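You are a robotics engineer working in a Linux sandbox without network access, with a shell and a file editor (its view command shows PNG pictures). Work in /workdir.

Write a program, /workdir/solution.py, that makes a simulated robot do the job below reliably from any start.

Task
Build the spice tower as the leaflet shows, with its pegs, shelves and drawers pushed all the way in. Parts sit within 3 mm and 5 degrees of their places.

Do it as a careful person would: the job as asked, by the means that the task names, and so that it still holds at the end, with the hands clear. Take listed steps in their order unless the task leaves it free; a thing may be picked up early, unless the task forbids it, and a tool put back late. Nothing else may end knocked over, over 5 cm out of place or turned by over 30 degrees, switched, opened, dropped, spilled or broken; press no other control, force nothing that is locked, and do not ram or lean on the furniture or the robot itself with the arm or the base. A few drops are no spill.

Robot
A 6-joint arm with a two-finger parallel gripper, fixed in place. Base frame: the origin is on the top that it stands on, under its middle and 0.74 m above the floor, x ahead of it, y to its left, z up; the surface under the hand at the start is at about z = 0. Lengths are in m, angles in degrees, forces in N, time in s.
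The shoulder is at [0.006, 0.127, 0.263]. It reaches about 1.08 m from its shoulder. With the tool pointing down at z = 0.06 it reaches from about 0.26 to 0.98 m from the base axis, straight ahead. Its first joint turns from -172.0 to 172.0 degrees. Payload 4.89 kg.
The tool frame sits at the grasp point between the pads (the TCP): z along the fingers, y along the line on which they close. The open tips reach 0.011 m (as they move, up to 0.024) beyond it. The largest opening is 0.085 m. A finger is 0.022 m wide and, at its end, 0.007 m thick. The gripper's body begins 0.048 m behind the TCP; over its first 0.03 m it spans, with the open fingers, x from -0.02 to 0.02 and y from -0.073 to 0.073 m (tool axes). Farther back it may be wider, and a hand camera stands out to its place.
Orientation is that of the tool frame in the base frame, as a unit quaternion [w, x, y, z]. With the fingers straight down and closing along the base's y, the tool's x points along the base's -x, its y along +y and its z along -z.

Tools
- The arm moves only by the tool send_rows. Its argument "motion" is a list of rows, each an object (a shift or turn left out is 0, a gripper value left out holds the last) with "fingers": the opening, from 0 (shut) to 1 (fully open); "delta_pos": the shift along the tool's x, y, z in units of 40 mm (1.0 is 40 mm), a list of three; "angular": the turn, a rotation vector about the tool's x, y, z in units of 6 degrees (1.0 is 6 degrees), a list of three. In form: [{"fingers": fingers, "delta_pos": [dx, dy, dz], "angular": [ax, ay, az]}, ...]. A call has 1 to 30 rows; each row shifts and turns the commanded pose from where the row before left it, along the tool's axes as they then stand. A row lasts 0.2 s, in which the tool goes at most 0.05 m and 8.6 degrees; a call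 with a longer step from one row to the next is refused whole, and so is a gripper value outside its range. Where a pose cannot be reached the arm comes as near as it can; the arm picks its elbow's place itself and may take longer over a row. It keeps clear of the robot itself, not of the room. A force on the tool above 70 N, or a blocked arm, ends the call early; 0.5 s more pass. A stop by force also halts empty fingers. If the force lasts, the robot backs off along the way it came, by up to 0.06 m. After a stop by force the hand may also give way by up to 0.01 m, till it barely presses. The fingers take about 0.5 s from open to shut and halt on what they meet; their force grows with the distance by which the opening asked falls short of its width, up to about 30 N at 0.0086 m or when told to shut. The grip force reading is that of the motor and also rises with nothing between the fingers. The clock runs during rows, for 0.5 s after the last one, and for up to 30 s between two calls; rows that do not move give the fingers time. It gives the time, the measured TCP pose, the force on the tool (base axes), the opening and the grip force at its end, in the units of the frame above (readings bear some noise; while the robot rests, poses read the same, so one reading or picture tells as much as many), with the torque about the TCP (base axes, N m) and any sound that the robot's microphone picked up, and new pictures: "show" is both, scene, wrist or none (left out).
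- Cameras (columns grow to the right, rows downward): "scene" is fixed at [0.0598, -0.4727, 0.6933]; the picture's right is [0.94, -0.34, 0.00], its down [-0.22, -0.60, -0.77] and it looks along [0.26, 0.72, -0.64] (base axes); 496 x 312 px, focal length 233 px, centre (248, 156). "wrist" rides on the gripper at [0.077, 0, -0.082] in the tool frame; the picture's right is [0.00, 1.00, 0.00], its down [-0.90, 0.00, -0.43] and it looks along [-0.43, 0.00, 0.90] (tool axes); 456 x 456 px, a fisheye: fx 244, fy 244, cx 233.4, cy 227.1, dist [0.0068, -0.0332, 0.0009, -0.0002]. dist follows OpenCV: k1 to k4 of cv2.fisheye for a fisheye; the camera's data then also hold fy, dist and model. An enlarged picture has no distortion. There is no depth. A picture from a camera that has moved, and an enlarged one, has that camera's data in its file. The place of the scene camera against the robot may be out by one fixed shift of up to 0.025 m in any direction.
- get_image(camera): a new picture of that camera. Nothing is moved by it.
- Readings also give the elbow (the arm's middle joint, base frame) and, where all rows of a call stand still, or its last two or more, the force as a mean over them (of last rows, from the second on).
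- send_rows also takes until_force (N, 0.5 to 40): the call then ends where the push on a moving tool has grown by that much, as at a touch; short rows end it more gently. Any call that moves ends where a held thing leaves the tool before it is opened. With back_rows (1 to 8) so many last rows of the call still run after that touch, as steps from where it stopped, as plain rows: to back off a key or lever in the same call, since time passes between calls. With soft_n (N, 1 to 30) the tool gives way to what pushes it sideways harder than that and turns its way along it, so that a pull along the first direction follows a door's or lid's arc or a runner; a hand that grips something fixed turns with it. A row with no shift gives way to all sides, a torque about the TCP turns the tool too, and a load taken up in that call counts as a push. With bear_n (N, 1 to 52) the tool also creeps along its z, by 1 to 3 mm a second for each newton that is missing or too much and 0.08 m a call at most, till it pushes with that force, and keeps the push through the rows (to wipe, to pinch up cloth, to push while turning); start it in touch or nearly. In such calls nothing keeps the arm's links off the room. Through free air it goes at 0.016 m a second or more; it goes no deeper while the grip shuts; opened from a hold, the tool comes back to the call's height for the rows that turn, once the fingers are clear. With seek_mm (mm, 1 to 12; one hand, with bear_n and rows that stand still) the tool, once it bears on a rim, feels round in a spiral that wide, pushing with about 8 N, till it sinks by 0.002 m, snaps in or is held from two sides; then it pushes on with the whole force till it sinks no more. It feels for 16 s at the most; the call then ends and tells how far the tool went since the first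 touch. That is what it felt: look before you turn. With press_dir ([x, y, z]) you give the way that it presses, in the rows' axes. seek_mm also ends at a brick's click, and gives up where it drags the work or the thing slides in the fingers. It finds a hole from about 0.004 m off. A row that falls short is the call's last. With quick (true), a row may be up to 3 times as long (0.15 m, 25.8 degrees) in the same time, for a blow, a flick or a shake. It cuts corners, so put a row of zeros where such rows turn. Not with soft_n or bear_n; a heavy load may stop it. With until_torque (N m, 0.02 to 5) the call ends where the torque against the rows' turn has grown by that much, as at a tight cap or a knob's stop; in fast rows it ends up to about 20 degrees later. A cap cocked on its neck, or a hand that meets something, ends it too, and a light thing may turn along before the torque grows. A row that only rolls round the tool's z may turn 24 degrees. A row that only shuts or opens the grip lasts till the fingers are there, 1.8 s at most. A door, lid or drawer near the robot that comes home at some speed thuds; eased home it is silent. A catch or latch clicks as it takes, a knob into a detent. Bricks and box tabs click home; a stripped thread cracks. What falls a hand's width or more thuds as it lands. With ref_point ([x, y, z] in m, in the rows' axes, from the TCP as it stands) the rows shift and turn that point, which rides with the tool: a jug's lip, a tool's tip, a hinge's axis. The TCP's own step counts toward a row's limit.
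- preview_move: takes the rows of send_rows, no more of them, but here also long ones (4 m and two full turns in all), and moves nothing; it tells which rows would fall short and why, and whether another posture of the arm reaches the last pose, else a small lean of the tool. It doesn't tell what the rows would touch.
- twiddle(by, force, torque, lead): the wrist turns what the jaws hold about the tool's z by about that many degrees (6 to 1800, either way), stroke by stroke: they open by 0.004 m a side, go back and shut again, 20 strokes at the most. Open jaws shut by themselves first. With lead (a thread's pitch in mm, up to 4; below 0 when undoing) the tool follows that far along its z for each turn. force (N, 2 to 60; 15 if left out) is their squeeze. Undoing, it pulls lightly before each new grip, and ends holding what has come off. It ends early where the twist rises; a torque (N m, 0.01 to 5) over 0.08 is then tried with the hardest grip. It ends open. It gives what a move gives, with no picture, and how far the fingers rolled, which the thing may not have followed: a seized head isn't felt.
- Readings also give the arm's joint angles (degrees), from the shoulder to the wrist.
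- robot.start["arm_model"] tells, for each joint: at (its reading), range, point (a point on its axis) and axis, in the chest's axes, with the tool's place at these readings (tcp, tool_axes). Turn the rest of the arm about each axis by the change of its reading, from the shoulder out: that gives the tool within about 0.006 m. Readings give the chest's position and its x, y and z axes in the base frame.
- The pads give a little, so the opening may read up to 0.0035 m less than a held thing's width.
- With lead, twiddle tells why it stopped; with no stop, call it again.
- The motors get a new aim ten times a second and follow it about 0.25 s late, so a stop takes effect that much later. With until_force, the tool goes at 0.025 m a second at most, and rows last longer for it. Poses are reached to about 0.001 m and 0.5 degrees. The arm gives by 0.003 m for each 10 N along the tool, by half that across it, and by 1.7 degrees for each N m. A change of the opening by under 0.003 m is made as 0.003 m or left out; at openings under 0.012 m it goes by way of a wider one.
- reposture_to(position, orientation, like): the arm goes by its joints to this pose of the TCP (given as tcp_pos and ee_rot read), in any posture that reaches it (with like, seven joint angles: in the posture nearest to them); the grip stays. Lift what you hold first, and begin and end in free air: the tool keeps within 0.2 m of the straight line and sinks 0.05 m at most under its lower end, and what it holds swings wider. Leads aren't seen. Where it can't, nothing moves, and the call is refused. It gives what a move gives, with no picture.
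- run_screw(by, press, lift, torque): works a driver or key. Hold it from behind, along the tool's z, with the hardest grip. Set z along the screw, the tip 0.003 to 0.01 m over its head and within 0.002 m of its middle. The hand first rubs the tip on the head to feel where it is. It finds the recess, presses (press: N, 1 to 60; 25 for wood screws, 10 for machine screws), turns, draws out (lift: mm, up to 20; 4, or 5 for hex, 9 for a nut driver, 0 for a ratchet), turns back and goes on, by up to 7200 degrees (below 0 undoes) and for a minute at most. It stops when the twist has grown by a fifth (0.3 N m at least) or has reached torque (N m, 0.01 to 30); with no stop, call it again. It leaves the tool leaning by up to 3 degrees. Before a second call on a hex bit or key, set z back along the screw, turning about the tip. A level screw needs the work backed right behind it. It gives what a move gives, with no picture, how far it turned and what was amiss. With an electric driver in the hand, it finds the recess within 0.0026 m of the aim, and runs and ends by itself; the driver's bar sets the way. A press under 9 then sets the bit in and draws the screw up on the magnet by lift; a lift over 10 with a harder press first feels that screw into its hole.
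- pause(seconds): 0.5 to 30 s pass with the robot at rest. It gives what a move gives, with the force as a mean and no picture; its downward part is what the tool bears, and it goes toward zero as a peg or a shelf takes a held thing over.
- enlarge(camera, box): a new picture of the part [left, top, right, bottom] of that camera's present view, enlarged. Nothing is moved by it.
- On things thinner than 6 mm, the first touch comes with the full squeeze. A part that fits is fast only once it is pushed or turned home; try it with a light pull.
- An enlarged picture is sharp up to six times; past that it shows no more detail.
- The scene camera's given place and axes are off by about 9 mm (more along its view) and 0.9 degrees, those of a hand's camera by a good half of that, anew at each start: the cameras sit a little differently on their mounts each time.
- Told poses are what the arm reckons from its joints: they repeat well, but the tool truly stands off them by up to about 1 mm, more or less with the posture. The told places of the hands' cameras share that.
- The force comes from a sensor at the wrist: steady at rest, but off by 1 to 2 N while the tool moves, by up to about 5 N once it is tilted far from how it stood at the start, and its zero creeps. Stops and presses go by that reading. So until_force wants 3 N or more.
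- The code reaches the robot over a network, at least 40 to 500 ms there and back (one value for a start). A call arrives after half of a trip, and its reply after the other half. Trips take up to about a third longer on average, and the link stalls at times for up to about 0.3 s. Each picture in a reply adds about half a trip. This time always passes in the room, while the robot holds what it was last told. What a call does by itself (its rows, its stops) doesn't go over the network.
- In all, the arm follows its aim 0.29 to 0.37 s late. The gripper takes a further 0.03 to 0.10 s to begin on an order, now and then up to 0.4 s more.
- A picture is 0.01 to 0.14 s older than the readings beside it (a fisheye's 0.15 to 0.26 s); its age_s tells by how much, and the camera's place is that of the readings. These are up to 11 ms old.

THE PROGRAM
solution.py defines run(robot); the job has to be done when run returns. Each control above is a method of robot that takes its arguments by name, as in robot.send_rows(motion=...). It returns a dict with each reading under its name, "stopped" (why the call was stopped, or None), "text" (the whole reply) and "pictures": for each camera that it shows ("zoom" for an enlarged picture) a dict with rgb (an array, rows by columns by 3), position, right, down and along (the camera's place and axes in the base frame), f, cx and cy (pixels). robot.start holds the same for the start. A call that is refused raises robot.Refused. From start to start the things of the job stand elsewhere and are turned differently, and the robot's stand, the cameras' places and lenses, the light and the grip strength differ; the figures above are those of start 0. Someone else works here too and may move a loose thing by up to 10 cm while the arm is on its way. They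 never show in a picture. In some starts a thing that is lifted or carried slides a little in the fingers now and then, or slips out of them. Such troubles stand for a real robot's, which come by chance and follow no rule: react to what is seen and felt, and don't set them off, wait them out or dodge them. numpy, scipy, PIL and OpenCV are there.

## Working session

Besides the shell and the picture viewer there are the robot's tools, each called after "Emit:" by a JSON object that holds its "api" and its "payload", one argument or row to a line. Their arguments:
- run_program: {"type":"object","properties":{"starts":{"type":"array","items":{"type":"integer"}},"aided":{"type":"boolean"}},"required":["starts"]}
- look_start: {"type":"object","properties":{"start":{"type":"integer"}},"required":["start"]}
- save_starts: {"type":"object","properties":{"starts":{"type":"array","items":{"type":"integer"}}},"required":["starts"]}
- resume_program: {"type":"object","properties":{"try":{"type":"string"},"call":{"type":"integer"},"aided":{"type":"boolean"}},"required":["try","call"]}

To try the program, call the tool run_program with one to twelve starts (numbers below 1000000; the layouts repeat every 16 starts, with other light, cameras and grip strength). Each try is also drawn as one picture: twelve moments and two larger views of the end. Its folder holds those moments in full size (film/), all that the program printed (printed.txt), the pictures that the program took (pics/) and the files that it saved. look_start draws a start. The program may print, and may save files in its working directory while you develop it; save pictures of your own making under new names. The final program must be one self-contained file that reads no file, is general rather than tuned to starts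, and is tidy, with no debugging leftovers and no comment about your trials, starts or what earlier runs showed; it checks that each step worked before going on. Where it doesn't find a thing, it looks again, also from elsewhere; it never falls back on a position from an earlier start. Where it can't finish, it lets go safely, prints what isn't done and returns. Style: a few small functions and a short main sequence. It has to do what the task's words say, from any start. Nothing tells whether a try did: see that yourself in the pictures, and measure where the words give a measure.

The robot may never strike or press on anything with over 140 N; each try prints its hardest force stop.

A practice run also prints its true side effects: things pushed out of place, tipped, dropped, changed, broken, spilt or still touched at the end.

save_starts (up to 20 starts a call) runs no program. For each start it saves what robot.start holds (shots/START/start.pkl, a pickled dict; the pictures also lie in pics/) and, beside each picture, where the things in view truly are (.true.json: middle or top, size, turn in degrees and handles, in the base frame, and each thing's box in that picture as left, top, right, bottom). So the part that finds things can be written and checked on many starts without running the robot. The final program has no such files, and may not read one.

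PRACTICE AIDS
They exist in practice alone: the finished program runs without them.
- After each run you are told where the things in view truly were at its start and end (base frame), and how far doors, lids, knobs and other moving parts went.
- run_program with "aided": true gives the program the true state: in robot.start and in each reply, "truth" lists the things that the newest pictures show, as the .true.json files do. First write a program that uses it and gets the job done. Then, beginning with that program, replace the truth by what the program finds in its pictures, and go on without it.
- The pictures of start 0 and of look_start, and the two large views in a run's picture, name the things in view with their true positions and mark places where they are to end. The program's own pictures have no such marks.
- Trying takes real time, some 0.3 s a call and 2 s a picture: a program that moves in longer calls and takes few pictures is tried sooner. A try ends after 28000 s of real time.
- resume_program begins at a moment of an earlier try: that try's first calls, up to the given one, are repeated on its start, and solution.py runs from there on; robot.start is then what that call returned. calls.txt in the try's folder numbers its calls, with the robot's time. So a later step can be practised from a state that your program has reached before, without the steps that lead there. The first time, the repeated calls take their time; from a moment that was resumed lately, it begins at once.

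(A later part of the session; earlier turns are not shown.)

```bash
cd /workdir && ls && ls dev src runs | head -100 && wc -l src/*.py && cat src/a_geometry.py src/b_hand.py src/c_parts.py
```

```text
dev
pics
runs
shots
solution.py
src
start0
view
dev:
E5.npy
arm0.py
base0.py
build.sh
bundle.py
e1.py
ed.py
errors.pkl
geo.py
h1.py
h2.py
h3.py
h4.py
h_job_old.py
holds.py
leaf.py
lib.py
m.py
meas2.py
measure.py
mkcache.py
mont.py
mounts.pkl
mounts2.pkl
r.sh
resume.py
show.py
show2.py
slides.py
spots.py
sum.py
t1.py
t10.py
t2.py
t3.py
t4.py
t5.py
t6.py
t7.py
t8.py
t9.py
towers.py
truth.py
v1.py
v10.py
v2.py
v3.py
v4.py
v5.py
v6.py
v7.py
v8.py
v9.py
w1.py
w10.py
w11.py
w12.py
w13.py
w14.py
w15.py
w16.py
w2.py
w20.py
w21.py
w22.py
w23.py
w3.py
w4.py
w5.py
w6.py
w7.py
w8.py
w9.py
x_cache.py
x_collect.py
x_drop.py
x_layouts.py
x_log.py
x_peg.py
x_phys.py
x_pivot.py
x_settle.py
x_survey.py

runs:
002_start1
003_start5
004_start5
005_start5
006_start5
007_start5
008_start5
009_start0
009_start1
010_start0
010_start1
010_start2
010_start3
011_start20
  157 src/a_geometry.py
   72 src/b_hand.py
  184 src/c_parts.py
  181 src/d_arm.py
  374 src/e_vision.py
  187 src/f_eyes.py
  224 src/g_plan.py
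  126 src/h_handling.py
  209 src/i_job.py
 1714 total
"""Builds the spice tower: base, sides, top, pegs, shelves and drawers, in the leaflet's order.

Lengths are in mm and angles in degrees; a pose is a 4 x 4 matrix. Every thing is a union of
convex pieces. That one model serves to find it in the pictures, to measure it on the table and
in the hand, and to keep the arm clear of it.
"""
import itertools
from contextlib import suppress
from copy import copy
from dataclasses import dataclass, field, replace
from functools import lru_cache

import cv2
import numpy as np
from numpy.linalg import inv, norm
from scipy.optimize import least_squares
from scipy.spatial import ConvexHull
from scipy.spatial.transform import Rotation


class Setback(Exception):
    """A step did not work out and has to be looked at again."""


# ---------------------------------------------------------------- geometry

def shift(x=0.0, y=0.0, z=0.0):
    pose = np.eye(4)
    pose[:3, 3] = x, y, z
    return pose


def step(change):
    """The pose that a shift and a rotation vector, six numbers, stand for."""
    pose = shift(*change[:3])
    pose[:3, :3] = cv2.Rodrigues(np.radians(np.array(change[3:], float)))[0]
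    return pose


def turn(x=0.0, y=0.0, z=0.0):
    return step([0, 0, 0, x, y, z])


def between(start, end):
    """The six numbers that lead from one pose to another, in the axes of the first."""
    change = inv(start) @ end
    return np.r_[change[:3, 3], Rotation.from_matrix(change[:3, :3]).as_rotvec(degrees=True)]


def apply(pose, points):
    return np.asarray(points, float) @ pose[:3, :3].T + pose[:3, 3]


def unit(vectors):
    return vectors / (norm(vectors, axis=-1, keepdims=True) + 1e-12)


def outside(values, low, high):
    """How far the values lie beyond these bounds."""
    return values - np.minimum(np.maximum(values, low), high)


def heading(pose):
    return np.degrees(np.arctan2(pose[1, 0] - pose[0, 1], pose[0, 0] + pose[1, 1]))


def tilt(pose):
    return np.degrees(np.arccos(min(pose[2, 2], 1)))


def swung(pose, point, rotation):
    """The pose turned about the point by a rotation vector."""
    return shift(*point) @ turn(*rotation) @ shift(*-point) @ pose


def levelled(pose):
    """The pose set flat on the table."""
    return shift(*pose[:2, 3]) @ turn(z=heading(pose))


def box(*spans):
    """Corners of a box. A span is a half width or a tuple of coordinates."""
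    spans = [span if isinstance(span, tuple) else (-span, span) for span in spans]
    return np.array(list(itertools.product(*spans)), float)


def drum(*rings, sides=12):
    """Corners of a body of revolution about z, given as (radius, height) rings."""
    angles = np.arange(sides) * 2 * np.pi / sides
    return np.vstack([np.c_[r * np.cos(angles), r * np.sin(angles), np.full(sides, z)] for r, z in rings])


def hull(*corners):
    return np.vstack(corners)


def pair(*pieces):
    """The pieces together with their copies mirrored in x."""
    return [piece * [side, 1, 1] for piece in pieces for side in (1, -1)]


class Shape:
    """A union of convex pieces, with points and their directions along its true edges."""

    def __init__(self, pieces, spacing):
        hulls = [ConvexHull(piece) for piece in pieces]
        self.pieces, self.bounds = pieces, [(piece.min(0)[:, None], piece.max(0)[:, None]) for piece in pieces]
        self.planes = [np.unique(h.equations.round(6), axis=0) for h in hulls]
        self.corners = np.vstack(pieces)
        self.low, self.high = self.corners.min(0), self.corners.max(0)
        self.middle, self.radius = (self.low + self.high) / 2, norm(self.high - self.low) / 2
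        points, ways = [], []
        for piece, h in zip(pieces, hulls):
            for face, corner in itertools.product(range(len(h.simplices)), range(3)):
                other = h.neighbors[face, corner]
                if other > face and h.equations[face, :3] @ h.equations[other, :3] < 0.9999:
                    a, b = piece[np.delete(h.simplices[face], corner)]
                    count = max(1, round(norm(b - a) / spacing))
                    points += [a + (b - a) * (k + 0.5) / count for k in range(count)]
                    ways += [unit(b - a)] * count
        points, ways = np.array(points), np.array(ways)
        across = unit(np.cross(ways, [0.27, 0.53, 0.8]))
        ring = [points + 0.1 * (np.cos(a) * across + np.sin(a) * np.cross(ways, across))
                for a in np.arange(24) * np.pi / 12 + 0.01]
        filled = (self.distance(np.vstack(ring)) < 1e-4).reshape(24, -1).mean(0)
        true_edge = (abs(filled - 0.5) > 0.06) & (filled < 0.95)
        self.points, self.ways = points[true_edge], ways[true_edge]

    def distance(self, points):
        """How far the points are outside, at least; negative inside."""
        nearest, columns = np.inf, np.ascontiguousarray(points.T)
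        for (low, high), planes in zip(self.bounds, self.planes):
            by_planes = (planes[:, :3] @ columns + planes[:, 3:]).max(0)
            by_box = norm(outside(columns, low, high), axis=0)
            nearest = np.minimum(nearest, np.where(by_box > 0, np.maximum(by_planes, by_box), by_planes))
        return nearest

    def foot(self, pose):
        return apply(pose, self.corners)[:, 2].min()

    def set_on(self, pose, height):
        """The pose moved up or down till its lowest point is at the height."""
        return shift(z=height - self.foot(pose)) @ pose

    def hides(self, points, eye, grow):
        """Which of the points the shape, grown by a margin, hides from the eye."""
        def cuts(planes, some):
            slope = planes[:, :3] @ (eye - points[some]).T + 1e-9
            share = (grow - planes[:, :3] @ points[some].T - planes[:, 3:]) / slope
            return np.where(slope < 0, share, 0).max(0, initial=0) < np.where(slope > 0, share, 1).min(0, initial=1)

        hidden = cuts(np.c_[np.vstack([np.eye(3), -np.eye(3)]), np.r_[-self.high, self.low]], slice(None))
        if hidden.any():
            hidden[hidden] = np.any([cuts(planes, hidden) for planes in self.planes], axis=0)
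        return hidden


# ---------------------------------------------------------------- the robot's build

DOWN = turn(y=180)
LENS = shift(77, 0, -82) @ turn(y=-25.5)
SHOULDER = np.array([60.0, 0.0, 263.0])
UPPER_ARM, FOREARM, WRIST_OFFSET, WRIST_LINK, TOOL_LENGTH = 425, 392, 134, 100, 242
JOINT_RANGES = np.array([[-165, 165], [-45, 105], [14, 155], [-60, 265], [20, 160], [-172, 172]])
LEEWAY = 7    # how far a joint may pass the range that is planned with


def fingertips(width):
    """How far the tips reach beyond the TCP at this opening."""
    return 11 + 0.922 * (np.sqrt(57 ** 2 - (width / 2 - 5) ** 2) - 42.9)


@lru_cache(maxsize=None)
def hand_shape(width, with_camera=True):
    tip, pad = fingertips(width), width / 2
    knuckle = (55 + width * 0.085, -63 - width * 0.28)
    finger = [box((pad, pad + 7), 11, (tip - 37.5, tip)),
              hull(box((pad + 7, pad + 13), 7.5, (tip - 6,)), box((pad + 7, pad + 14), 7.5, (tip - 38,))),
              hull(box((pad + 2, pad + 14), 7.5, (tip - 38,)), box((pad + 2, pad + 32), 7.5, (tip - 57, tip - 46))),
              hull(box((pad + 2, pad + 13), 19.5, (tip - 50, tip - 39)), box((7, 19), 19.5, (-83, -71))),
              hull(box((pad + 19, pad + 32), 13.5, (tip - 57, tip - 46)),
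                   box((knuckle[0] - 8, knuckle[0] + 8), 13.5, (knuckle[1] - 8, knuckle[1] + 8)))]
    body = [hull(box(20, 14, (-52,)), box(20, 38, (-80, -62))), drum((38, -72), (38, -145)), box((-60, -36), 24, (-175, -105))]
    camera = [hull(box((36,), 8, (-140, -120)), box((76,), 8, (-112, -96))), apply(LENS, box(16, 16, (-32, -5)))]
    return Shape([piece[:, [1, 0, 2]] for piece in pair(*finger)] + body + camera * with_camera, 6)


def pad_shape(width):
    """The faces that the bright plates behind the pads' rubber turn to the camera."""
    tip = fingertips(width)
    face = box((width / 2 + 1.3, width / 2 + 6.5), (11.1, 11.3), (tip - 37, tip - 2.9))
    return Shape([piece[:, [1, 0, 2]] for piece in pair(face)], 1)


def joints_for(pose, slack=0):
    """The joint angles that put the TCP at the pose, or None if they are out of range by more than the slack."""
    along = pose[:3, 2]
    wrist = pose[:3, 3] - TOOL_LENGTH * along - SHOULDER
    if norm(wrist[:2]) < WRIST_OFFSET + 40 - slack:
        return None
    pan = np.arctan2(wrist[1], wrist[0]) - np.arcsin(WRIST_OFFSET / norm(wrist[:2]))
    outward, sideways = np.array([np.cos(pan), np.sin(pan), 0]), np.array([-np.sin(pan), np.cos(pan), 0])
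    link = unit(np.cross(along, sideways))
    far, high = (wrist - WRIST_LINK * link) @ outward, wrist[2] - WRIST_LINK * link[2]
    cosine = (far ** 2 + high ** 2 - UPPER_ARM ** 2 - FOREARM ** 2) / (2 * UPPER_ARM * FOREARM)
    elbow = np.arccos(np.clip(cosine, -1, 1))
    lift = np.arctan2(far, high) - np.arctan2(FOREARM * np.sin(elbow), UPPER_ARM + FOREARM * np.cos(elbow))
    joints = np.degrees([pan, lift, elbow, lift + elbow - np.arctan2(-link[2], link @ outward),
                         np.arccos(np.clip(along @ sideways, -1, 1)),
                         np.arctan2(pose[:3, 0] @ np.cross(link, along), -pose[:3, 0] @ link)])
    return joints if abs(outside(joints, *JOINT_RANGES.T)).max() <= slack else None


def arm_frames(joints):
    """The frames of upper arm, forearm, wrist and tool at these joint angles."""
    upper = shift(*SHOULDER) @ turn(z=joints[0]) @ turn(y=joints[1])
    fore = upper @ shift(z=UPPER_ARM) @ turn(y=joints[2])
    wrist = fore @ shift(z=FOREARM) @ turn(y=-joints[3])
    tool = wrist @ shift(WRIST_LINK, WRIST_OFFSET) @ turn(x=90 - joints[4]) @ DOWN @ shift(z=TOOL_LENGTH)
    return upper, fore, wrist, tool @ turn(z=joints[5])


ARM_RODS = [(0, (0, 90, 0), (0, 160, 0), 78), (0, (0, 138, 0), (0, 138, 400), 55),
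            (1, (0, 27, 0), (0, 147, 0), 62), (1, (0, 7, 0), (0, 7, 390), 45), (2, (0, -13, 0), (0, 127, 0), 46),
            (2, (-10, 134, 0), (110, 134, 0), 46), (3, (0, 0, -262), (0, 0, -160), 44)]
ARM_BALLS = [(frame, np.linspace(start, end, 2 + int(norm(np.subtract(end, start)) / 30)), radius)
             for frame, start, end, radius in ARM_RODS]


# ---------------------------------------------------------------- the kit

@dataclass(eq=False)
class Grip:
    pose: np.ndarray         # the tool in the part's frame
    width: float
    opening: float
    final: bool = False      # the part can be fitted with it; the others only serve to lay it anew
    swivels: bool = False    # the part has to hang upright from it, or it turns between the pads


@dataclass(eq=False)
class Kind:
    shape: Shape
    paint: dict                                 # points on and around it, by their tint
    lies: tuple = (shift(),)                    # the turns by which it may lie; it is only laid in the first four
    grips: list = field(default_factory=list)   # the best first
    entry: tuple = (0, 0, 0)                    # its way from the mouth of its seat to its place
    lift: float = 0                             # how much higher than its place it is carried in
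    pushed: float = 0                           # how much of that way may be left to a push
    pushes: list = field(default_factory=list)  # grips that only touch it, to push it home
    drops: tuple = ((0, 0, 0),)                 # the heights, and tilts about the tool's x and y, to let it go at
    floors: tuple = (0, 8)                      # the heights of what it may lie on


@dataclass(eq=False)
class Thing:
    name: str
    kind: Kind
    pose: np.ndarray
    lost: bool = False                         # it is no longer at this pose
    tries: list = field(default_factory=list)  # the grips that were tried on it, each with where it lay

    @property
    def middle(self):
        return apply(self.pose, self.kind.shape.middle)


def grips(spot, width, bite, leans, flips=(0,), play=10, final=True, swivels=False):
    """Grips that close along the y of spot, which lies bite deep between the pads.

    Unleaned, the tool comes down the z of spot; unflipped, its camera is towards -x.
    """
    return [Grip(spot @ turn(y=lean) @ turn(z=flip) @ DOWN @ shift(z=bite - fingertips(width)),
                 width, width + play, final, swivels) for lean in leans for flip in flips]


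def pushes(spot, width, postures):
    """Ways to push along the x of spot with the leading corners of the fingertips, by lean and flip."""
    return [Grip(spot @ turn(y=lean) @ turn(z=flip) @ DOWN @ shift(-11 if flip else 11, 0, -fingertips(width)), width, width)
            for lean, flip in postures]


def plate(x, y, z, slot):
    """A plate with the two slots for the sides."""
    return [box(x, (-y, -slot), z), box(x, (slot, y), z), box(26.9, slot, z), *pair(box((39.1, x), slot, z))]


ALONG_X = turn(z=90)
BOTH = (0, 180)
FROM_THE_FRONT = ((-38, 0), (-50, 0), (-62, 180))

BASE = Kind(Shape(plate(61.8, 57.8, (0.4, 25.5), 25.5), 3),
            {'brown': box((-51, -15, 15, 51), (-46, -15, 15, 46), (25.5,))},
            grips=grips(shift(z=26) @ ALONG_X, 54, 6, [0], BOTH, play=4))

SIDE = Kind(Shape([box((-6, 2), 43, (0, 164)), *[box((2, 6), 43, z) for z in ((0, 49), (58, 107), (116, 164))],
                   hull(box(6, 25, (-14.5, 0)), box(4, 23, (-17,))),
                   box(6, 16, (164, 173.6)), box(6, (5.4, 16), (173.6, 184)), box(6, (-16, -5.4), (173.6, 184)),
                   hull(box(6, 16, (184, 195)), box(4, 12, (200,)))], 3),
            {'brown': hull(box((-2,), 43, (10, 35, 70, 95, 130, 155)), box(6, 25, (25, 82, 140)))},
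            tuple(turn(x=90) @ turn(z=roll) for roll in (0, 180, 90, -90, 30, -30, 150, -150, 60, -60, 120, -120)),
            [grip for lean in (-45, -55, -35, -65, -75) for edge in BOTH
             for grip in grips(turn(z=edge) @ shift(0, -24, 144) @ ALONG_X, 12, 17.5, [lean])]
            + grips(shift(z=186) @ ALONG_X, 12, 9, (45, -45, 60, -60, 30, -30, 75, -75), BOTH, play=8)
            + [grip for lean in (75, 60, 90, 45, 105) for face in BOTH for grip in grips(
                turn(z=face) @ shift(11 * abs(np.cos(np.radians(lean))) - 4, 0, 178), 32, 0, [lean], BOTH, 14, swivels=True)],
            entry=(0, 0, -17), floors=(0, 8, 24))

TOP = Kind(Shape(plate(58, 52, (0, 9.3), 16.6) + [drum((6, 9.3), (6, 22)), drum((6, 21), (11, 24), (11, 34), (7, 38))], 3),
           {'brown': box((-48, -20, 20, 48), (-42, -25, 25, 42), (0, 9.3))}, (shift(), turn(x=148), turn(y=151)),
           [grip for lean in (0, -15) for yaw in (0, 15, -15)
            for grip in grips(shift(z=29) @ turn(z=yaw), 22, 13, [lean], BOTH, play=20)]
           + [grip for yaw in range(0, 360, 45) for grip in grips(shift(z=29) @ turn(z=yaw), 22, 10, [-30], BOTH, 20, False)]
           + [grip for yaw, edge in ((0, 58), (90, 52), (180, 58), (270, 52))
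              for grip in grips(turn(z=yaw) @ shift(edge, 0, 4.6) @ turn(y=90) @ ALONG_X, 9.3, 14, (0, 25, -25), BOTH, 20, False)],
           entry=(0, 0, -36), drops=((0, 0, 0), (0, 28, 0), (0, -28, 0)))

ALL_LEANS = range(-180, 180, 15)
PEG = Kind(Shape([box((-18.4, -4.3), 6.8, (0.5, 17.6)), hull(box((-4.3, 12), 5, (0, 9)), box((19,), 3.3, (2, 7)))], 1.5),
           {'black': hull(box((-15, -8), 3, (0.5, 17.6)), box((0, 5, 10), 2, (0, 9)), box((-15, -8), 6.8, (4, 13)),
                          box((0, 5, 10), 5, (4.5,)), box((19,), 1, (4.5,)))},
           (shift(), turn(x=90), turn(x=-90), turn(y=-90), turn(x=180), turn(y=24) @ turn(x=180)),
           [grip for x, z, bite, lean in ((-17, 9, 6, 0), (-17, 11, 4, -15), (-15, 11, 3, -30), (-14, 12, 3, -45))
            for grip in grips(shift(x, 0, z), 14, bite, [lean], BOTH, play=12)]
           + grips(shift(0, 0, 4.5) @ ALONG_X, 38, -0.5, ALL_LEANS, BOTH, play=10, final=False)
           + [grip for bite in (1, -3.5) for roll, width in ((0, 14), (90, 18))
              for grip in grips(shift(-11.5, 0, 9) @ turn(x=roll), width, bite, ALL_LEANS, BOTH, play=10, final=False)],
           entry=(23, 0, 0), lift=1.5, pushed=12, pushes=pushes(shift(-19, 0, 5.5), 0, itertools.product((-10, -25, 0), BOTH)),
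           drops=tuple(itertools.product((0, 3.5, 7), (0,), (0, 15, -15))))

SHELF = Kind(Shape([box(33.8, (-45.8, -38), 3.8), hull(box(30.5, (-38, 42), 3.8), box(28.7, (46,), 2))], 3),
             {'pale': box((-22, 0, 22), (-28, 0, 20, 38), 3.8), 'brown': box((-27, -9, 9, 27), (-42,), 3.8)}, (shift(),),
             grips(shift(0, -39, 0) @ ALONG_X, 68, 7, [-30, -20], play=12) + grips(shift(0, -37, 2) @ ALONG_X, 68, 1, [-22], play=12)
             + grips(shift(0, -10, 0) @ ALONG_X, 61.4, 2.5, [0], BOTH, play=14, final=False),
             entry=(0, 84, 0), lift=0.5, pushed=42, pushes=pushes(shift(y=-46) @ ALONG_X, 26, FROM_THE_FRONT), floors=(0, 8, 20))

KNOB = shift(z=16) @ turn(x=-90)
DRAWER = Kind(Shape([box(33.6, (-36.5, -28.8), (0.3, 47.5)), *pair(box((22.9, 26.1), (-28.8, 48.5), (0.3, 44.4))),
                     box(22.9, (-28.8, 48.5), (0.3, 4.5)), hull(box(26.1, (48.5,), (0.3, 44.4)), box(24, (53.8,), (2, 42.2))),
                     apply(KNOB, drum((4, -47.3), (4, -36.5))), apply(KNOB, drum((8, -52.7), (8, -47.3)))], 3),
              {}, (shift(), turn(x=-90), turn(y=90), turn(y=-90), turn(y=180)),
              grips(shift(0, -34, 34) @ ALONG_X, 68, 12, [-35, -25], play=8)
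              + grips(shift(0, -33, 34) @ ALONG_X, 68, 12, [0, -15, 15, 30], BOTH, play=8, final=False)
              + grips(shift(0, -33, 38), 8, 8, [0, -20, 20, -35, 35], BOTH, play=14, final=False)
              + grips(shift(0, 30, 32) @ ALONG_X, 53, 12, [0, 20, 35, -20], BOTH, play=12, final=False)
              + [grip for roll, reach, width in ((0, 10, 68), (90, 20, 47.5), (-90, 20, 47.5), (180, 10, 68))
                 for grip in grips(shift(0, -33, 24) @ turn(y=roll) @ shift(z=reach) @ ALONG_X, width, 8,
                                   [-45, -30, -60, 0, -90], BOTH, play=12, final=False)],
              entry=(0, 83, 0), lift=1.5, pushed=36, pushes=pushes(shift(0, -37, 18) @ ALONG_X, 26, FROM_THE_FRONT))

FRONT = hull(box((-28, -14, 0, 14, 28), (-33,), (0.3, 47.5)), box((-26, -16, 16, 26), (-36.5,), (8, 20)), box(33.6, (-33,), (8, 24, 40)))
DRAWERS = {colour: replace(DRAWER, paint={colour: FRONT}) for colour in ('green', 'yellow', 'blue')}

SHEET = shift(0, -96, 2) @ turn(x=-30)
LEAFLET = Kind(Shape([apply(SHEET, box(210, (0, 3), (0, 302))), box(204, (-92, 95), (0, 2)),
                      *pair(hull(box((120, 122), (-90, 86), (2,)), box((120, 122), (22,), (200,))))], 10),
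               {'white': apply(SHEET, hull(box(203, (0,), (8, 100, 200, 294)), box((-120, -40, 40, 120), (0,), (6, 296)))),
                'pale': hull(box((-200, -100, 0, 100, 200), (-112,), (0,)), box(228, (-90,), (0,)),
                             apply(SHEET, box(225, (0,), (100, 200)))),
                'brown': apply(SHEET, hull(box((130, 178), (0,), (42, 98)), box((-150,), (0,), (195,))))},
               grips=grips(SHEET @ shift(0, 1.5, 290), 3, 15, [0, -20, 20], BOTH, play=34), floors=(0,))

SLAB = box(125, 122.5, (0, 8))
GROUND = Shape([box(123, 120.5, (-40, 8))], 20)    # a board with the table under it
RACKS = {'panel board': Shape([box(x, (y - 15, y + 15), (8, 24)) for x in ((-72, -54), (34, 52)) for y in (40, 92)], 8),
         'drawer board': Shape(pair(box((35, 75), (56, 104), (8, 20))), 8)}
BOARDS = {name: Kind(Shape([SLAB, *rack.pieces], 8), {}) for name, rack in RACKS.items()}
PACKED_BOARDS = {
    'panel board': Kind(Shape([SLAB] + [box((-91, 73), (y - 6, y + 6), (8, 94)) for y in (40, 92)], 8),
                        {'white': hull(box(117, (-110, -80, -50, -20, 10, 66, 115), (8,)), box((-80, -40, 0, 40, 80), (-115, 0, 115), (8,))),
                         'brown': box((-80, -50, -20, 10, 40, 65), (40, 92), (94,))}, floors=(0,)),
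    'drawer board': Kind(Shape([SLAB, *pair(box((24, 86), (27, 119), (20, 28)))]
                               + [piece + (x, -63, 8) for piece in DRAWER.shape.pieces[:5] for x in (-89, -1)], 8),
                         {'white': hull(box(105, (20, 50, 80, 110), (8,)), box((0,), (30, 60, 90, 115), (8,)), box((50, 80, 115), (-115, -60, 0), (8,))),
                          'pale': box((-72, -38, 38, 72), (50, 80, 108), (28,))},
                         floors=(0,))}

ON_BOARD = {    # the parts that come on each board, and the spots of those that are held by its rack or tray
    'panel board': (('top', None), ('side', (-9, 40, 51)), ('side', (-9, 92, 51)), ('peg', None), ('peg', None)),
    'drawer board': (('shelf', (-55, 73, 24)), ('shelf', (55, 73, 24)),
                     ('blue drawer', (-89, -63, 32)), ('green drawer', (-1, -63, 32)), ('yellow drawer', None))}

STAND = Kind(Shape([box((-135, 155), (-220, 155), (0, 100)), box((-135, -65), (-210, -140), (100, 1200))], 100), {})

PLAN = [('side', SIDE, shift(-33, 0, 26)), ('side', SIDE, shift(33, 0, 26) @ turn(z=180)),
        ('top', TOP, shift(z=190)),
        ('peg', PEG, shift(-35, 0, 200)), ('peg', PEG, shift(35, 0, 200) @ turn(z=180)),
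        ('shelf', SHELF, shift(0, -5, 79)), ('shelf', SHELF, shift(0, -5, 137)),
        *[(f'{colour} drawer', DRAWERS[colour], shift(0, -14, z)) for colour, z in zip(DRAWERS, (26, 83, 141))]]


@lru_cache(maxsize=None)
def assembly(count):
    """The base with so many parts of the plan in their places, as one kind of thing."""
    parts = [(BASE, shift())] + [(kind, place) for _, kind, place in PLAN[:count]]
    return Kind(Shape([apply(place, piece) for kind, place in parts for piece in kind.shape.pieces], 3),
                {'brown': np.vstack([apply(place, kind.paint['brown']) for kind, place in parts[:4]])}, floors=(0,))


class Tower:
    """The base, and the parts that are in it with their poses against it."""

    def __init__(self, base):
        self.base, self.parts = base, {}
        self.done = 0    # so many steps of the plan have been seen to be done

    def stand_at(self, pose):
        self.base.pose = pose
        for thing, place in self.parts.items():
            thing.pose = pose @ place

    def add(self, thing):
        self.parts[thing] = inv(self.base.pose) @ thing.pose
```

```bash
cd /workdir && cat src/d_arm.py src/g_plan.py
```

```text
# ---------------------------------------------------------------- moving

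SAFE_HEIGHT, ELBOW_ROOM = 300, 220    # below that height the arm stays so near to the things of the job
HUB = shift(520, -150, 520) @ turn(z=-15) @ DOWN


class Arm:
    """Moves the tool clear of the things it knows of, and keeps track of what it holds."""

    def __init__(self, robot):
        self.robot, self.reply = robot, robot.start
        self.aim = self.pose
        self.things = [Thing('stand', STAND, shift())]
        self.load = self.grip = self.hold = None    # the held thing, its grip, and its pose in the tool frame

    @property
    def pose(self):
        pose = shift(*np.multiply(self.reply['tcp_pos'], 1000))
        pose[:3, :3] = Rotation.from_quat(np.roll(self.reply['ee_rot'], -1)).as_matrix()
        return pose

    @property
    def width(self):
        return self.reply['grip_width'] * 1000

    @property
    def force(self):
        return np.array(self.reply['contact_force'])

    def known(self, *but):
        """The things that lie about in known places."""
        return [thing for thing in self.things if not thing.lost and thing not in (self.load, *but)]

    def clearance(self, pose, width=None, ignore=None, laden=False):
        """The least gap between the robot at this tool pose and the things, safety margins taken off."""
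        joints = joints_for(pose, LEEWAY)
        if joints is None:
            return -np.inf
        hand = hand_shape(round(self.width if width is None else width))
        frames = arm_frames(joints)
        points = [apply(pose, hand.points)] + [apply(frames[k], centres) for k, centres, _ in ARM_BALLS]
        margins = [0.5 + 0.06 * (hand.high[2] - hand.points[:, 2])] + [np.full(len(c), r + 15) for _, c, r in ARM_BALLS]
        if laden and self.load:
            points.append(apply(pose @ self.hold, self.load.kind.shape.points[::3]))
            margins.append(np.zeros(len(points[-1])))
        points, margins = np.vstack(points), np.concatenate(margins)
        gap, astray = min(50, (points[:, 2] - margins).min()), points[:, 2] - margins < SAFE_HEIGHT
        if gap < -5:
            return gap
        for thing in self.things:
            shape, local = thing.kind.shape, thing.pose[:3, :3].T @ (points - thing.pose[:3, 3]).T
            beyond = outside(local, shape.low[:, None], shape.high[:, None])
            astray &= norm(thing.pose[:2, :3] @ beyond, axis=0) + margins > ELBOW_ROOM
            near = norm(beyond, axis=0) - margins < max(gap, 0.1)
            if thing not in (self.load, ignore) and near.any():
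                gap = min(gap, (shape.distance(local.T[near]) - margins[near]).min())
        return min(gap, (points[astray, 2] - margins[astray] - SAFE_HEIGHT).min(initial=gap))

    def follow(self, poses, rest=2, **options):
        """Sends the poses as rows and rests for some more. False if the motion was stopped on the way."""
        poses = [*poses, *[poses[-1]] * rest]
        for rows in np.array_split(poses, -(-len(poses) // 30)):
            changes = [between(a, b).round(4) for a, b in zip([self.aim, *rows], rows)]
            self.reply = self.robot.send_rows(
                motion=[{'delta_pos': list(c[:3] / 40), 'angular': list(c[3:] / 6)} for c in changes], **options)
            error = between(rows[-1], self.pose)    # rows add up unseen, so the reckoned aim is drawn to the readings
            self.aim = rows[-1] @ step(error * (1 if self.reply['stopped'] or norm(error) > 1.2 else 0.4))
            if self.load and (self.width < 1.5 or 'left the tool' in (self.reply['stopped'] or '')):
                thing = self.release()
                thing.pose, thing.lost = thing.kind.shape.set_on(thing.pose, 0), True
                raise Setback(f'the {thing.name} slipped out of the fingers')
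            if self.reply['stopped']:
                return False
        return True

    def slide(self, goals, speed=100, **options):
        """Goes straight to the goal, or through each of several, at the speed in mm/s."""
        poses = [self.aim]
        for goal in np.reshape(goals, (-1, 4, 4)):
            start, change = poses[-1], between(poses[-1], goal)
            count = int(max(norm(change[:3]) * 5 / speed, norm(change[3:]) / 5.5)) + 1
            poses += [start @ step(change * (k + 1) / count) for k in range(count)]
        return self.follow(poses[1:], **options)

    def gap_along(self, way, floor):
        """The least clearance along the way, taken from its ends inwards; it gives up once that is down to the floor."""
        gap = np.inf if way else -np.inf
        for k in np.argsort(-abs(np.arange(len(way)) - len(way) / 2)):
            gap = min(gap, self.clearance(way[k], laden=True))
            if self.load and self.grip.swivels:
                gap = min(gap, 3 * (tilt(self.aim @ self.hold) + 20 - tilt(way[k] @ self.hold)))
            if gap <= floor:
                break
        return gap

    def way_out(self, pose):
        """The pose, or one a little way off, from which the tool can best be raised."""
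        enough = min(self.clearance(pose, laden=True) - 3, 12)
        moves = [(0, 0, 0), (0, 0, -60), (0, 0, -130), *[turn(z=yaw)[:3, 0] * far - (0, 0, 10) for far in (25, 70) for yaw in range(0, 360, 45)]]
        return max((pose @ shift(*move) for move in moves),
                   key=lambda out: min(self.gap_along(joint_way([pose, *climb(out, 380)]), -5), enough))

    def way_to(self, goal):
        """The lowest way to the goal that is well clear of everything, else the clearest; None if there is none."""
        enough = min(self.clearance(self.aim, laden=True), self.clearance(goal, laden=True), 33) - 3
        best, best_gap = None, min(enough, 0)
        for out in (np.copy, self.way_out):
            for knots, toll in routes(out(self.aim), out(goal), self.load and self.grip.swivels):
                way, floor = joint_way([self.aim, *knots, goal]), best_gap + toll * bool(best)
                gap = self.gap_along(way, floor)
                if gap > floor:
                    best, best_gap = way, gap
                if gap >= enough:
                    return way
            if best_gap > 4:
                break
        return best

    def travel(self, goal):
        way = self.way_to(goal)
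        if not way:
            raise Setback('there is no clear way for the arm')
        self.go(way)

    def go(self, way):
        if not self.follow(way):
            raise Setback(f"the arm was stopped on its way: {self.reply['stopped']}")

    def fingers(self, opening):
        self.reply = self.robot.send_rows(motion=[{'fingers': min(opening / 85, 1)}])

    def release(self):
        """Takes note that the load is no longer held, and gives it."""
        thing, self.load = self.load, None
        thing.pose = self.pose @ self.hold
        return thing


def raised(pose, height):
    """The pose lifted to the height, and drawn in towards the shoulder as far as it needs to be."""
    lifted = shift(z=max(0, height - pose[2, 3])) @ pose
    inward = unit((SHOULDER - pose[:3, 3]) * [1, 1, 0])
    options = (shift(*inward * distance) @ lifted for distance in range(0, 300, 25))
    return next((option for option in options if joints_for(option, LEEWAY - 2) is not None), pose)


def climb(pose, height):
    return [pose] + [raised(pose, z) for z in np.arange(height, pose[2, 3], -90)[::-1]]


def routes(start, end, upright):
    """Poses to pass between two, from low to high, each list with the clearance that its detour has to earn.

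    Upright routes turn the tool about the vertical only.
    """
    for height in (0, 100, 170, 240, 310, 380, 450, 520):
        up, down = climb(start, height), climb(end, height)
        angle, across = heading(down[-1] @ inv(up[-1])), (down[-1] - up[-1])[:3, 3]
        for whole in (angle, angle - 360 * np.sign(angle)) if upright else ():
            yield up + [shift(*across * share) @ swung(up[-1], up[-1][:3, 3], (0, 0, whole * share))
                        for share in np.arange(1, 8) / 8] + down[::-1], 0
        yield up + down[::-1], 0
    for height in (380, 520):
        yield climb(start, height) + [HUB] + climb(end, height)[::-1], 8


def joint_way(poses):
    """Tool poses, a row apart, along straight lines in joint space; it starts and ends gently."""
    knots = [joints_for(pose, LEEWAY) for pose in poses]
    if any(knot is None for knot in knots):
        return []
    joints = np.vstack([np.linspace(a, b, 2 + int(abs(b - a).max() / 6)) for a, b in zip(knots, knots[1:])])
    tools = [arm_frames(q)[3] for q in joints]
    changes = np.array([between(a, b) for a, b in zip(tools, tools[1:])])
    effort = np.r_[0, np.cumsum(np.maximum(norm(changes[:, :3], axis=1) / 42, norm(changes[:, 3:], axis=1) / 7.2))]
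    paces = np.ones(int(effort[-1]) + 3)
    paces[[0, -1]] = 0.5
    marks = np.cumsum(paces) / paces.sum() * effort[-1]
    return [arm_frames([np.interp(mark, effort, column) for column in joints.T])[3] for mark in marks]




# ---------------------------------------------------------------- choosing grips and places

STEEPEST = -0.35    # things are taken up and laid down with the tool pointing down by at least this much


def room(arm, thing, stations):
    """The least clearance over tool poses and openings; it gives up at the first that has none."""
    gap = np.inf
    for pose, width in stations:
        gap = min(gap, -np.inf if joints_for(pose) is None else arm.clearance(pose, width, ignore=thing))
        if gap <= 0:
            break
    return gap


def lifting(thing, pose, grip):
    """The tool poses that lift a thing. If it swivels in the grip, they lead over its far end till it hangs."""
    tools = [pose @ grip.pose]
    if grip.swivels:
        end, axis = apply(pose, thing.kind.shape.low * (0, 0, 1)), unit(np.cross(pose[:3, 2], (0, 0, 1)))
        pads = pose @ shift(z=182)
        tools = [shift(*(swung(pads, end, axis * angle) - pads)[:3, 3]) @ tools[0] for angle in np.linspace(0, tilt(pose), 7)]
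    return tools + [shift(z=25) @ tools[-1]]


def room_to_take(arm, thing, pose, grip):
    """The clearance for taking the thing up, or laying it down, at this pose."""
    tool = pose @ grip.pose
    if tool[2, 2] > STEEPEST or room(arm, thing, [(tool, grip.opening)]) <= 0:
        return -np.inf
    return room(arm, thing, [(tool @ shift(z=-back), grip.opening) for back in (0, 30, 60)]
                + [(lifted, grip.width) for lifted in lifting(thing, pose, grip)])


def short_of(kind, seat, left):
    """The pose of a part that has so far left to go to its seat."""
    return seat @ shift(*-left * unit(np.array(kind.entry, float)))


def room_to_fit(arm, thing, seat, grip):
    """The clearance for putting the thing into its seat, and how much is then left to push."""
    kind, length, seat = thing.kind, norm(thing.kind.entry), shift(z=thing.kind.lift) @ seat
    for left in np.linspace(0.65, 1, 4) * kind.pushed if kind.pushed else [0]:
        tool = short_of(kind, seat, left) @ grip.pose
        gap = room(arm, thing, [(tool @ shift(z=-back), grip.opening) for back in (0, 30, 60)]
                   + [(short_of(kind, seat, far) @ grip.pose, grip.width) for far in (left, length, length + 40)])
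        if gap > 0:
            break
    return gap, left


def choose_push(arm, thing, seat):
    """A way to push the part into its seat for which the hand has room, if there is one."""
    for push in thing.kind.pushes:
        if room(arm, thing, [(short_of(thing.kind, seat, far) @ push.pose, push.width) for far in (4, 70)]) > 0:
            return push


def obstacles(arm, thing, height):
    """The shapes and poses of what a thing at this height can run into; above a board, only its rack counts."""
    return [(RACKS[other.name] if other.name in BOARDS and height > 4 else other.kind.shape, other.pose) for other in arm.known(thing)]


def free_space(arm, thing, pose):
    """How far the thing, at this pose, is from all others."""
    own = thing.kind.shape
    return min(min(shape.distance(apply(inv(place) @ pose, own.points)).min(),
                   norm(outside(apply(inv(pose) @ place, shape.points), own.low, own.high), axis=1).min())
               for shape, place in obstacles(arm, thing, own.foot(pose)))


def fitting_grips(arm, thing, seat):
    return [grip for grip in thing.kind.grips if grip.final and room_to_fit(arm, thing, seat, grip)[0] > 0]


def taking_grips(arm, thing, pose, candidates):
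    return (grip for grip in candidates if room_to_take(arm, thing, pose, grip) > 0)


def untried(thing, candidates):
    """Those of the grips that have not come to nothing twice on the thing where it lies."""
    here = [grip for grip, place in thing.tries if norm(place - thing.middle) < 8]
    return [grip for grip in candidates if here.count(grip) < 2]


def choose_part(arm, loose, seat):
    """Which of these like parts to take for the seat, the grips that fit there, and one that takes it as it lies."""
    fitting = fitting_grips(arm, loose[0], seat)
    for thing in loose:
        for grip in taking_grips(arm, thing, thing.pose, untried(thing, fitting)):
            return thing, fitting, grip
    return loose[0], fitting, None


def inland(arm, spots):
    """How far the spots lie within the part of the table that the things of the job span."""
    corners = np.vstack([apply(thing.pose, thing.kind.shape.corners) for thing in arm.known() if thing.kind is not STAND])
    rim = ConvexHull(corners[corners[:, 2] < 10, :2]).equations
    return -(spots[..., :2] @ rim[:, :2].T + rim[:, 2]).max(-1)


def spare_spots(arm, thing):
    """Roomy spots on the boards and on the table between the things of the job, near to the thing if possible."""
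    boards = [other.pose for other in arm.things if other.name in BOARDS]
    spots = np.vstack([apply(board, box(tuple(range(-400, 401, 25)), tuple(range(-300, 301, 25)), (0,))) for board in boards])
    spots = spots[inland(arm, spots) > 45]
    spots[:, 2] = 8 * np.any([(abs(apply(inv(board), spots)[:, :2]) < 92).all(1) for board in boards], axis=0)
    merits = -norm(spots - thing.middle, axis=1) / 25
    for height in (0, 8):
        level = spots[:, 2] == height
        gaps = [shape.distance(apply(inv(place), spots[level] + (0, 0, 5))) for shape, place in obstacles(arm, thing, height)]
        merits[level] += np.min(gaps, axis=0).clip(max=thing.kind.shape.radius + 45)
    for _ in range(8):
        spot = spots[merits.argmax()]
        merits[norm(spots - spot, axis=1) < 70] = -np.inf
        yield spot


def spare_poses(arm, thing):
    """Poses in which the thing could be laid, at the spare spots or about where it is; the roomiest first."""
    shape = thing.kind.shape
    spots = [*spare_spots(arm, thing), (*thing.middle[:2], shape.foot(thing.pose))]
    poses = (shift(*spot) @ turn(z=yaw) @ lying(shape, lie, 0) for lie in thing.kind.lies[:4] for spot in spots for yaw in range(0, 360, 30))
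    spaces = [(min(free_space(arm, thing, pose), 50) // 10, pose) for pose in poses]
    return [pose for space, pose in sorted(spaces, key=lambda entry: -entry[0]) if space > 0]


def lettings_go(arm, thing, poses, candidates):
    """Grips, each with a pose in which it can let the thing go so that it settles in one of these poses."""
    shape = thing.kind.shape
    for (lift, *tilts), grip in itertools.product(thing.kind.drops, candidates):
        swing = swung(shift(), shape.middle, grip.pose[:3, :2] @ tilts)
        for pose in poses:
            if (pose @ swing @ grip.pose)[2, 2] < STEEPEST:
                tilted = shape.set_on(pose @ swing, shape.foot(pose) + lift)
                if hand_shape(round(grip.width)).foot(tilted @ grip.pose) > shape.foot(pose) + 1 \
                        and room_to_take(arm, thing, tilted, grip) > 0.7:
                    yield grip, tilted


def takers(arm, thing):
    """All grips that take the thing as it lies, the most upright first."""
    return sorted(taking_grips(arm, thing, thing.pose, untried(thing, thing.kind.grips)),
                  key=lambda grip: round((thing.pose @ grip.pose)[2, 2], 1))


def regrip_plan(arm, thing, candidates, fitting):
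    """One of the grips and a pose to let the part go in, on the shortest way to a fitting grip; None if there is none."""
    poses, useful = spare_poses(arm, thing), fitting
    for _ in range(3 if candidates else 0):
        goals = [pose for pose in poses if any(taking_grips(arm, thing, shift(z=-0.7) @ pose, useful))]
        for plan in lettings_go(arm, thing, goals, candidates):
            return plan
        useful = [grip for grip in thing.kind.grips if any(lettings_go(arm, thing, goals, [grip]))]


def shove_plan(arm, thing):
    """Where the shut fingers begin and end a push that takes the thing into the open; None if they have no room."""
    shape, hand = thing.kind.shape, hand_shape(0)

    def merit(frame):
        gaps = [free_space(arm, thing, shift(*frame[:3, 0] * far + (0, 0, 1.5)) @ thing.pose) for far in (12, 30, 50, 70)]
        return min(gaps[-1], 60) + 8 * min(*gaps, 0) + 2 * min(inland(arm, apply(frame, (70, 0, 0))), 20) + RANDOM.normal(0, 5)

    for frame in sorted((shift(*thing.middle) @ turn(z=yaw) for yaw in range(0, 360, 15)), key=merit)[:-9:-1]:
        outline = apply(inv(frame) @ thing.pose, shape.points)
        outline = outline[abs(outline[:, 1]) < 12]
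        rear = outline[outline[:, 0] < outline[:, 0].min() + 8]
        for height, cant, lean, aside, roll in itertools.product((rear[:, 2].min() + 2, rear[:, 2].max() - 3), (0, 25, -25, 45, -45),
                                                                 (0, -30, 20), (0, 5, -5), (0, 180, 90, -90)):
            posture = turn(x=cant) @ turn(y=lean) @ turn(z=roll) @ DOWN @ shift(z=-fingertips(0))
            tools = [frame @ hand.set_on(shift(rear[:, 0].min() + far, aside) @ posture, height) for far in (-22, 0, 20, 40, 60)]
            if room(arm, None, [(tools[0] @ shift(z=-back), 0) for back in (0, 30, 60)]) > 0 \
                    and room(arm, thing, [(tool, 0) for tool in (*tools, tools[-1] @ shift(z=-60))]) > 0:
                return tools[0], tools[-1]


def staged(arm, things):
    """A stand-in for the arm that has to keep clear of these things."""
    stage = copy(arm)
    stage.things = things
    return stage


def rehearse(arm, site):
    """Whether the arm has room to fit every part, with the tower at this site."""
    stage = staged(arm, [replace(thing, pose=site if thing.kind is BASE else thing.pose) for thing in arm.things])
    left = list(stage.things)
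    for name, kind, place in PLAN:
        thing, fitting, grip = choose_part(stage, [thing for thing in left if thing.name == name], site @ place)
        if not fitting or (kind is SIDE and not grip) or (kind.pushed and not choose_push(stage, thing, site @ place)):
            return False
        left.remove(thing)
        thing.pose = site @ place
    return True


def workable(arm, site, slack):
    """Whether the tower can be built at this site, even if it stands a little off."""
    return all(rehearse(arm, site @ step(np.multiply(slack, (x, y, 0, 0, 0, z))))
               for x, y, z in ((0, 0, 0), (2, 2, 1), (-2, 2, -1), (2, -2, -1), (-2, -2, 1)))


def choose_site(arm, base):
    """A grip for the base and a site between the boards at which the tower can be built."""
    first, second = (thing.pose[:3, 3] for thing in arm.things if thing.name in BOARDS)
    gap = shift(*(first + second)[:2] / 2) @ turn(z=np.degrees(np.arctan2(*(second - first)[1::-1])))
    for yaw, x, y in sorted(itertools.product(range(-180, 180, 20), (0, -30, 30), (-20, 20, -60, 60)),
                            key=lambda site: abs(site[0]) + abs(site[1]) + abs(site[2]) / 2):
        site = gap @ shift(x, y) @ turn(z=yaw - 90)
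        if free_space(arm, base, site) > 15 and workable(arm, site, 5):
            for grip in taking_grips(arm, base, site, taking_grips(arm, base, base.pose, BASE.grips)):
                return grip, site
    raise Setback('there is no site at which the arm can build the tower')


def hinders(arm, leaflet, pose):
    """Whether the leaflet, at this pose, is in the way of the arm's shoulder while the hand is over the boards."""
    stage = staged(arm, [replace(thing, pose=pose) if thing is leaflet else thing for thing in arm.things])
    spots = [apply(thing.pose, spot) for thing in arm.things if thing.name in BOARDS for spot in box(70, 100, (400,))]
    tools = [shift(*spot) @ turn(z=np.degrees(np.arctan2(spot[1], spot[0]))) @ DOWN for spot in spots]
    return any(stage.clearance(tool) < 0 for tool in tools if arm.clearance(tool, ignore=leaflet) > 0)
```

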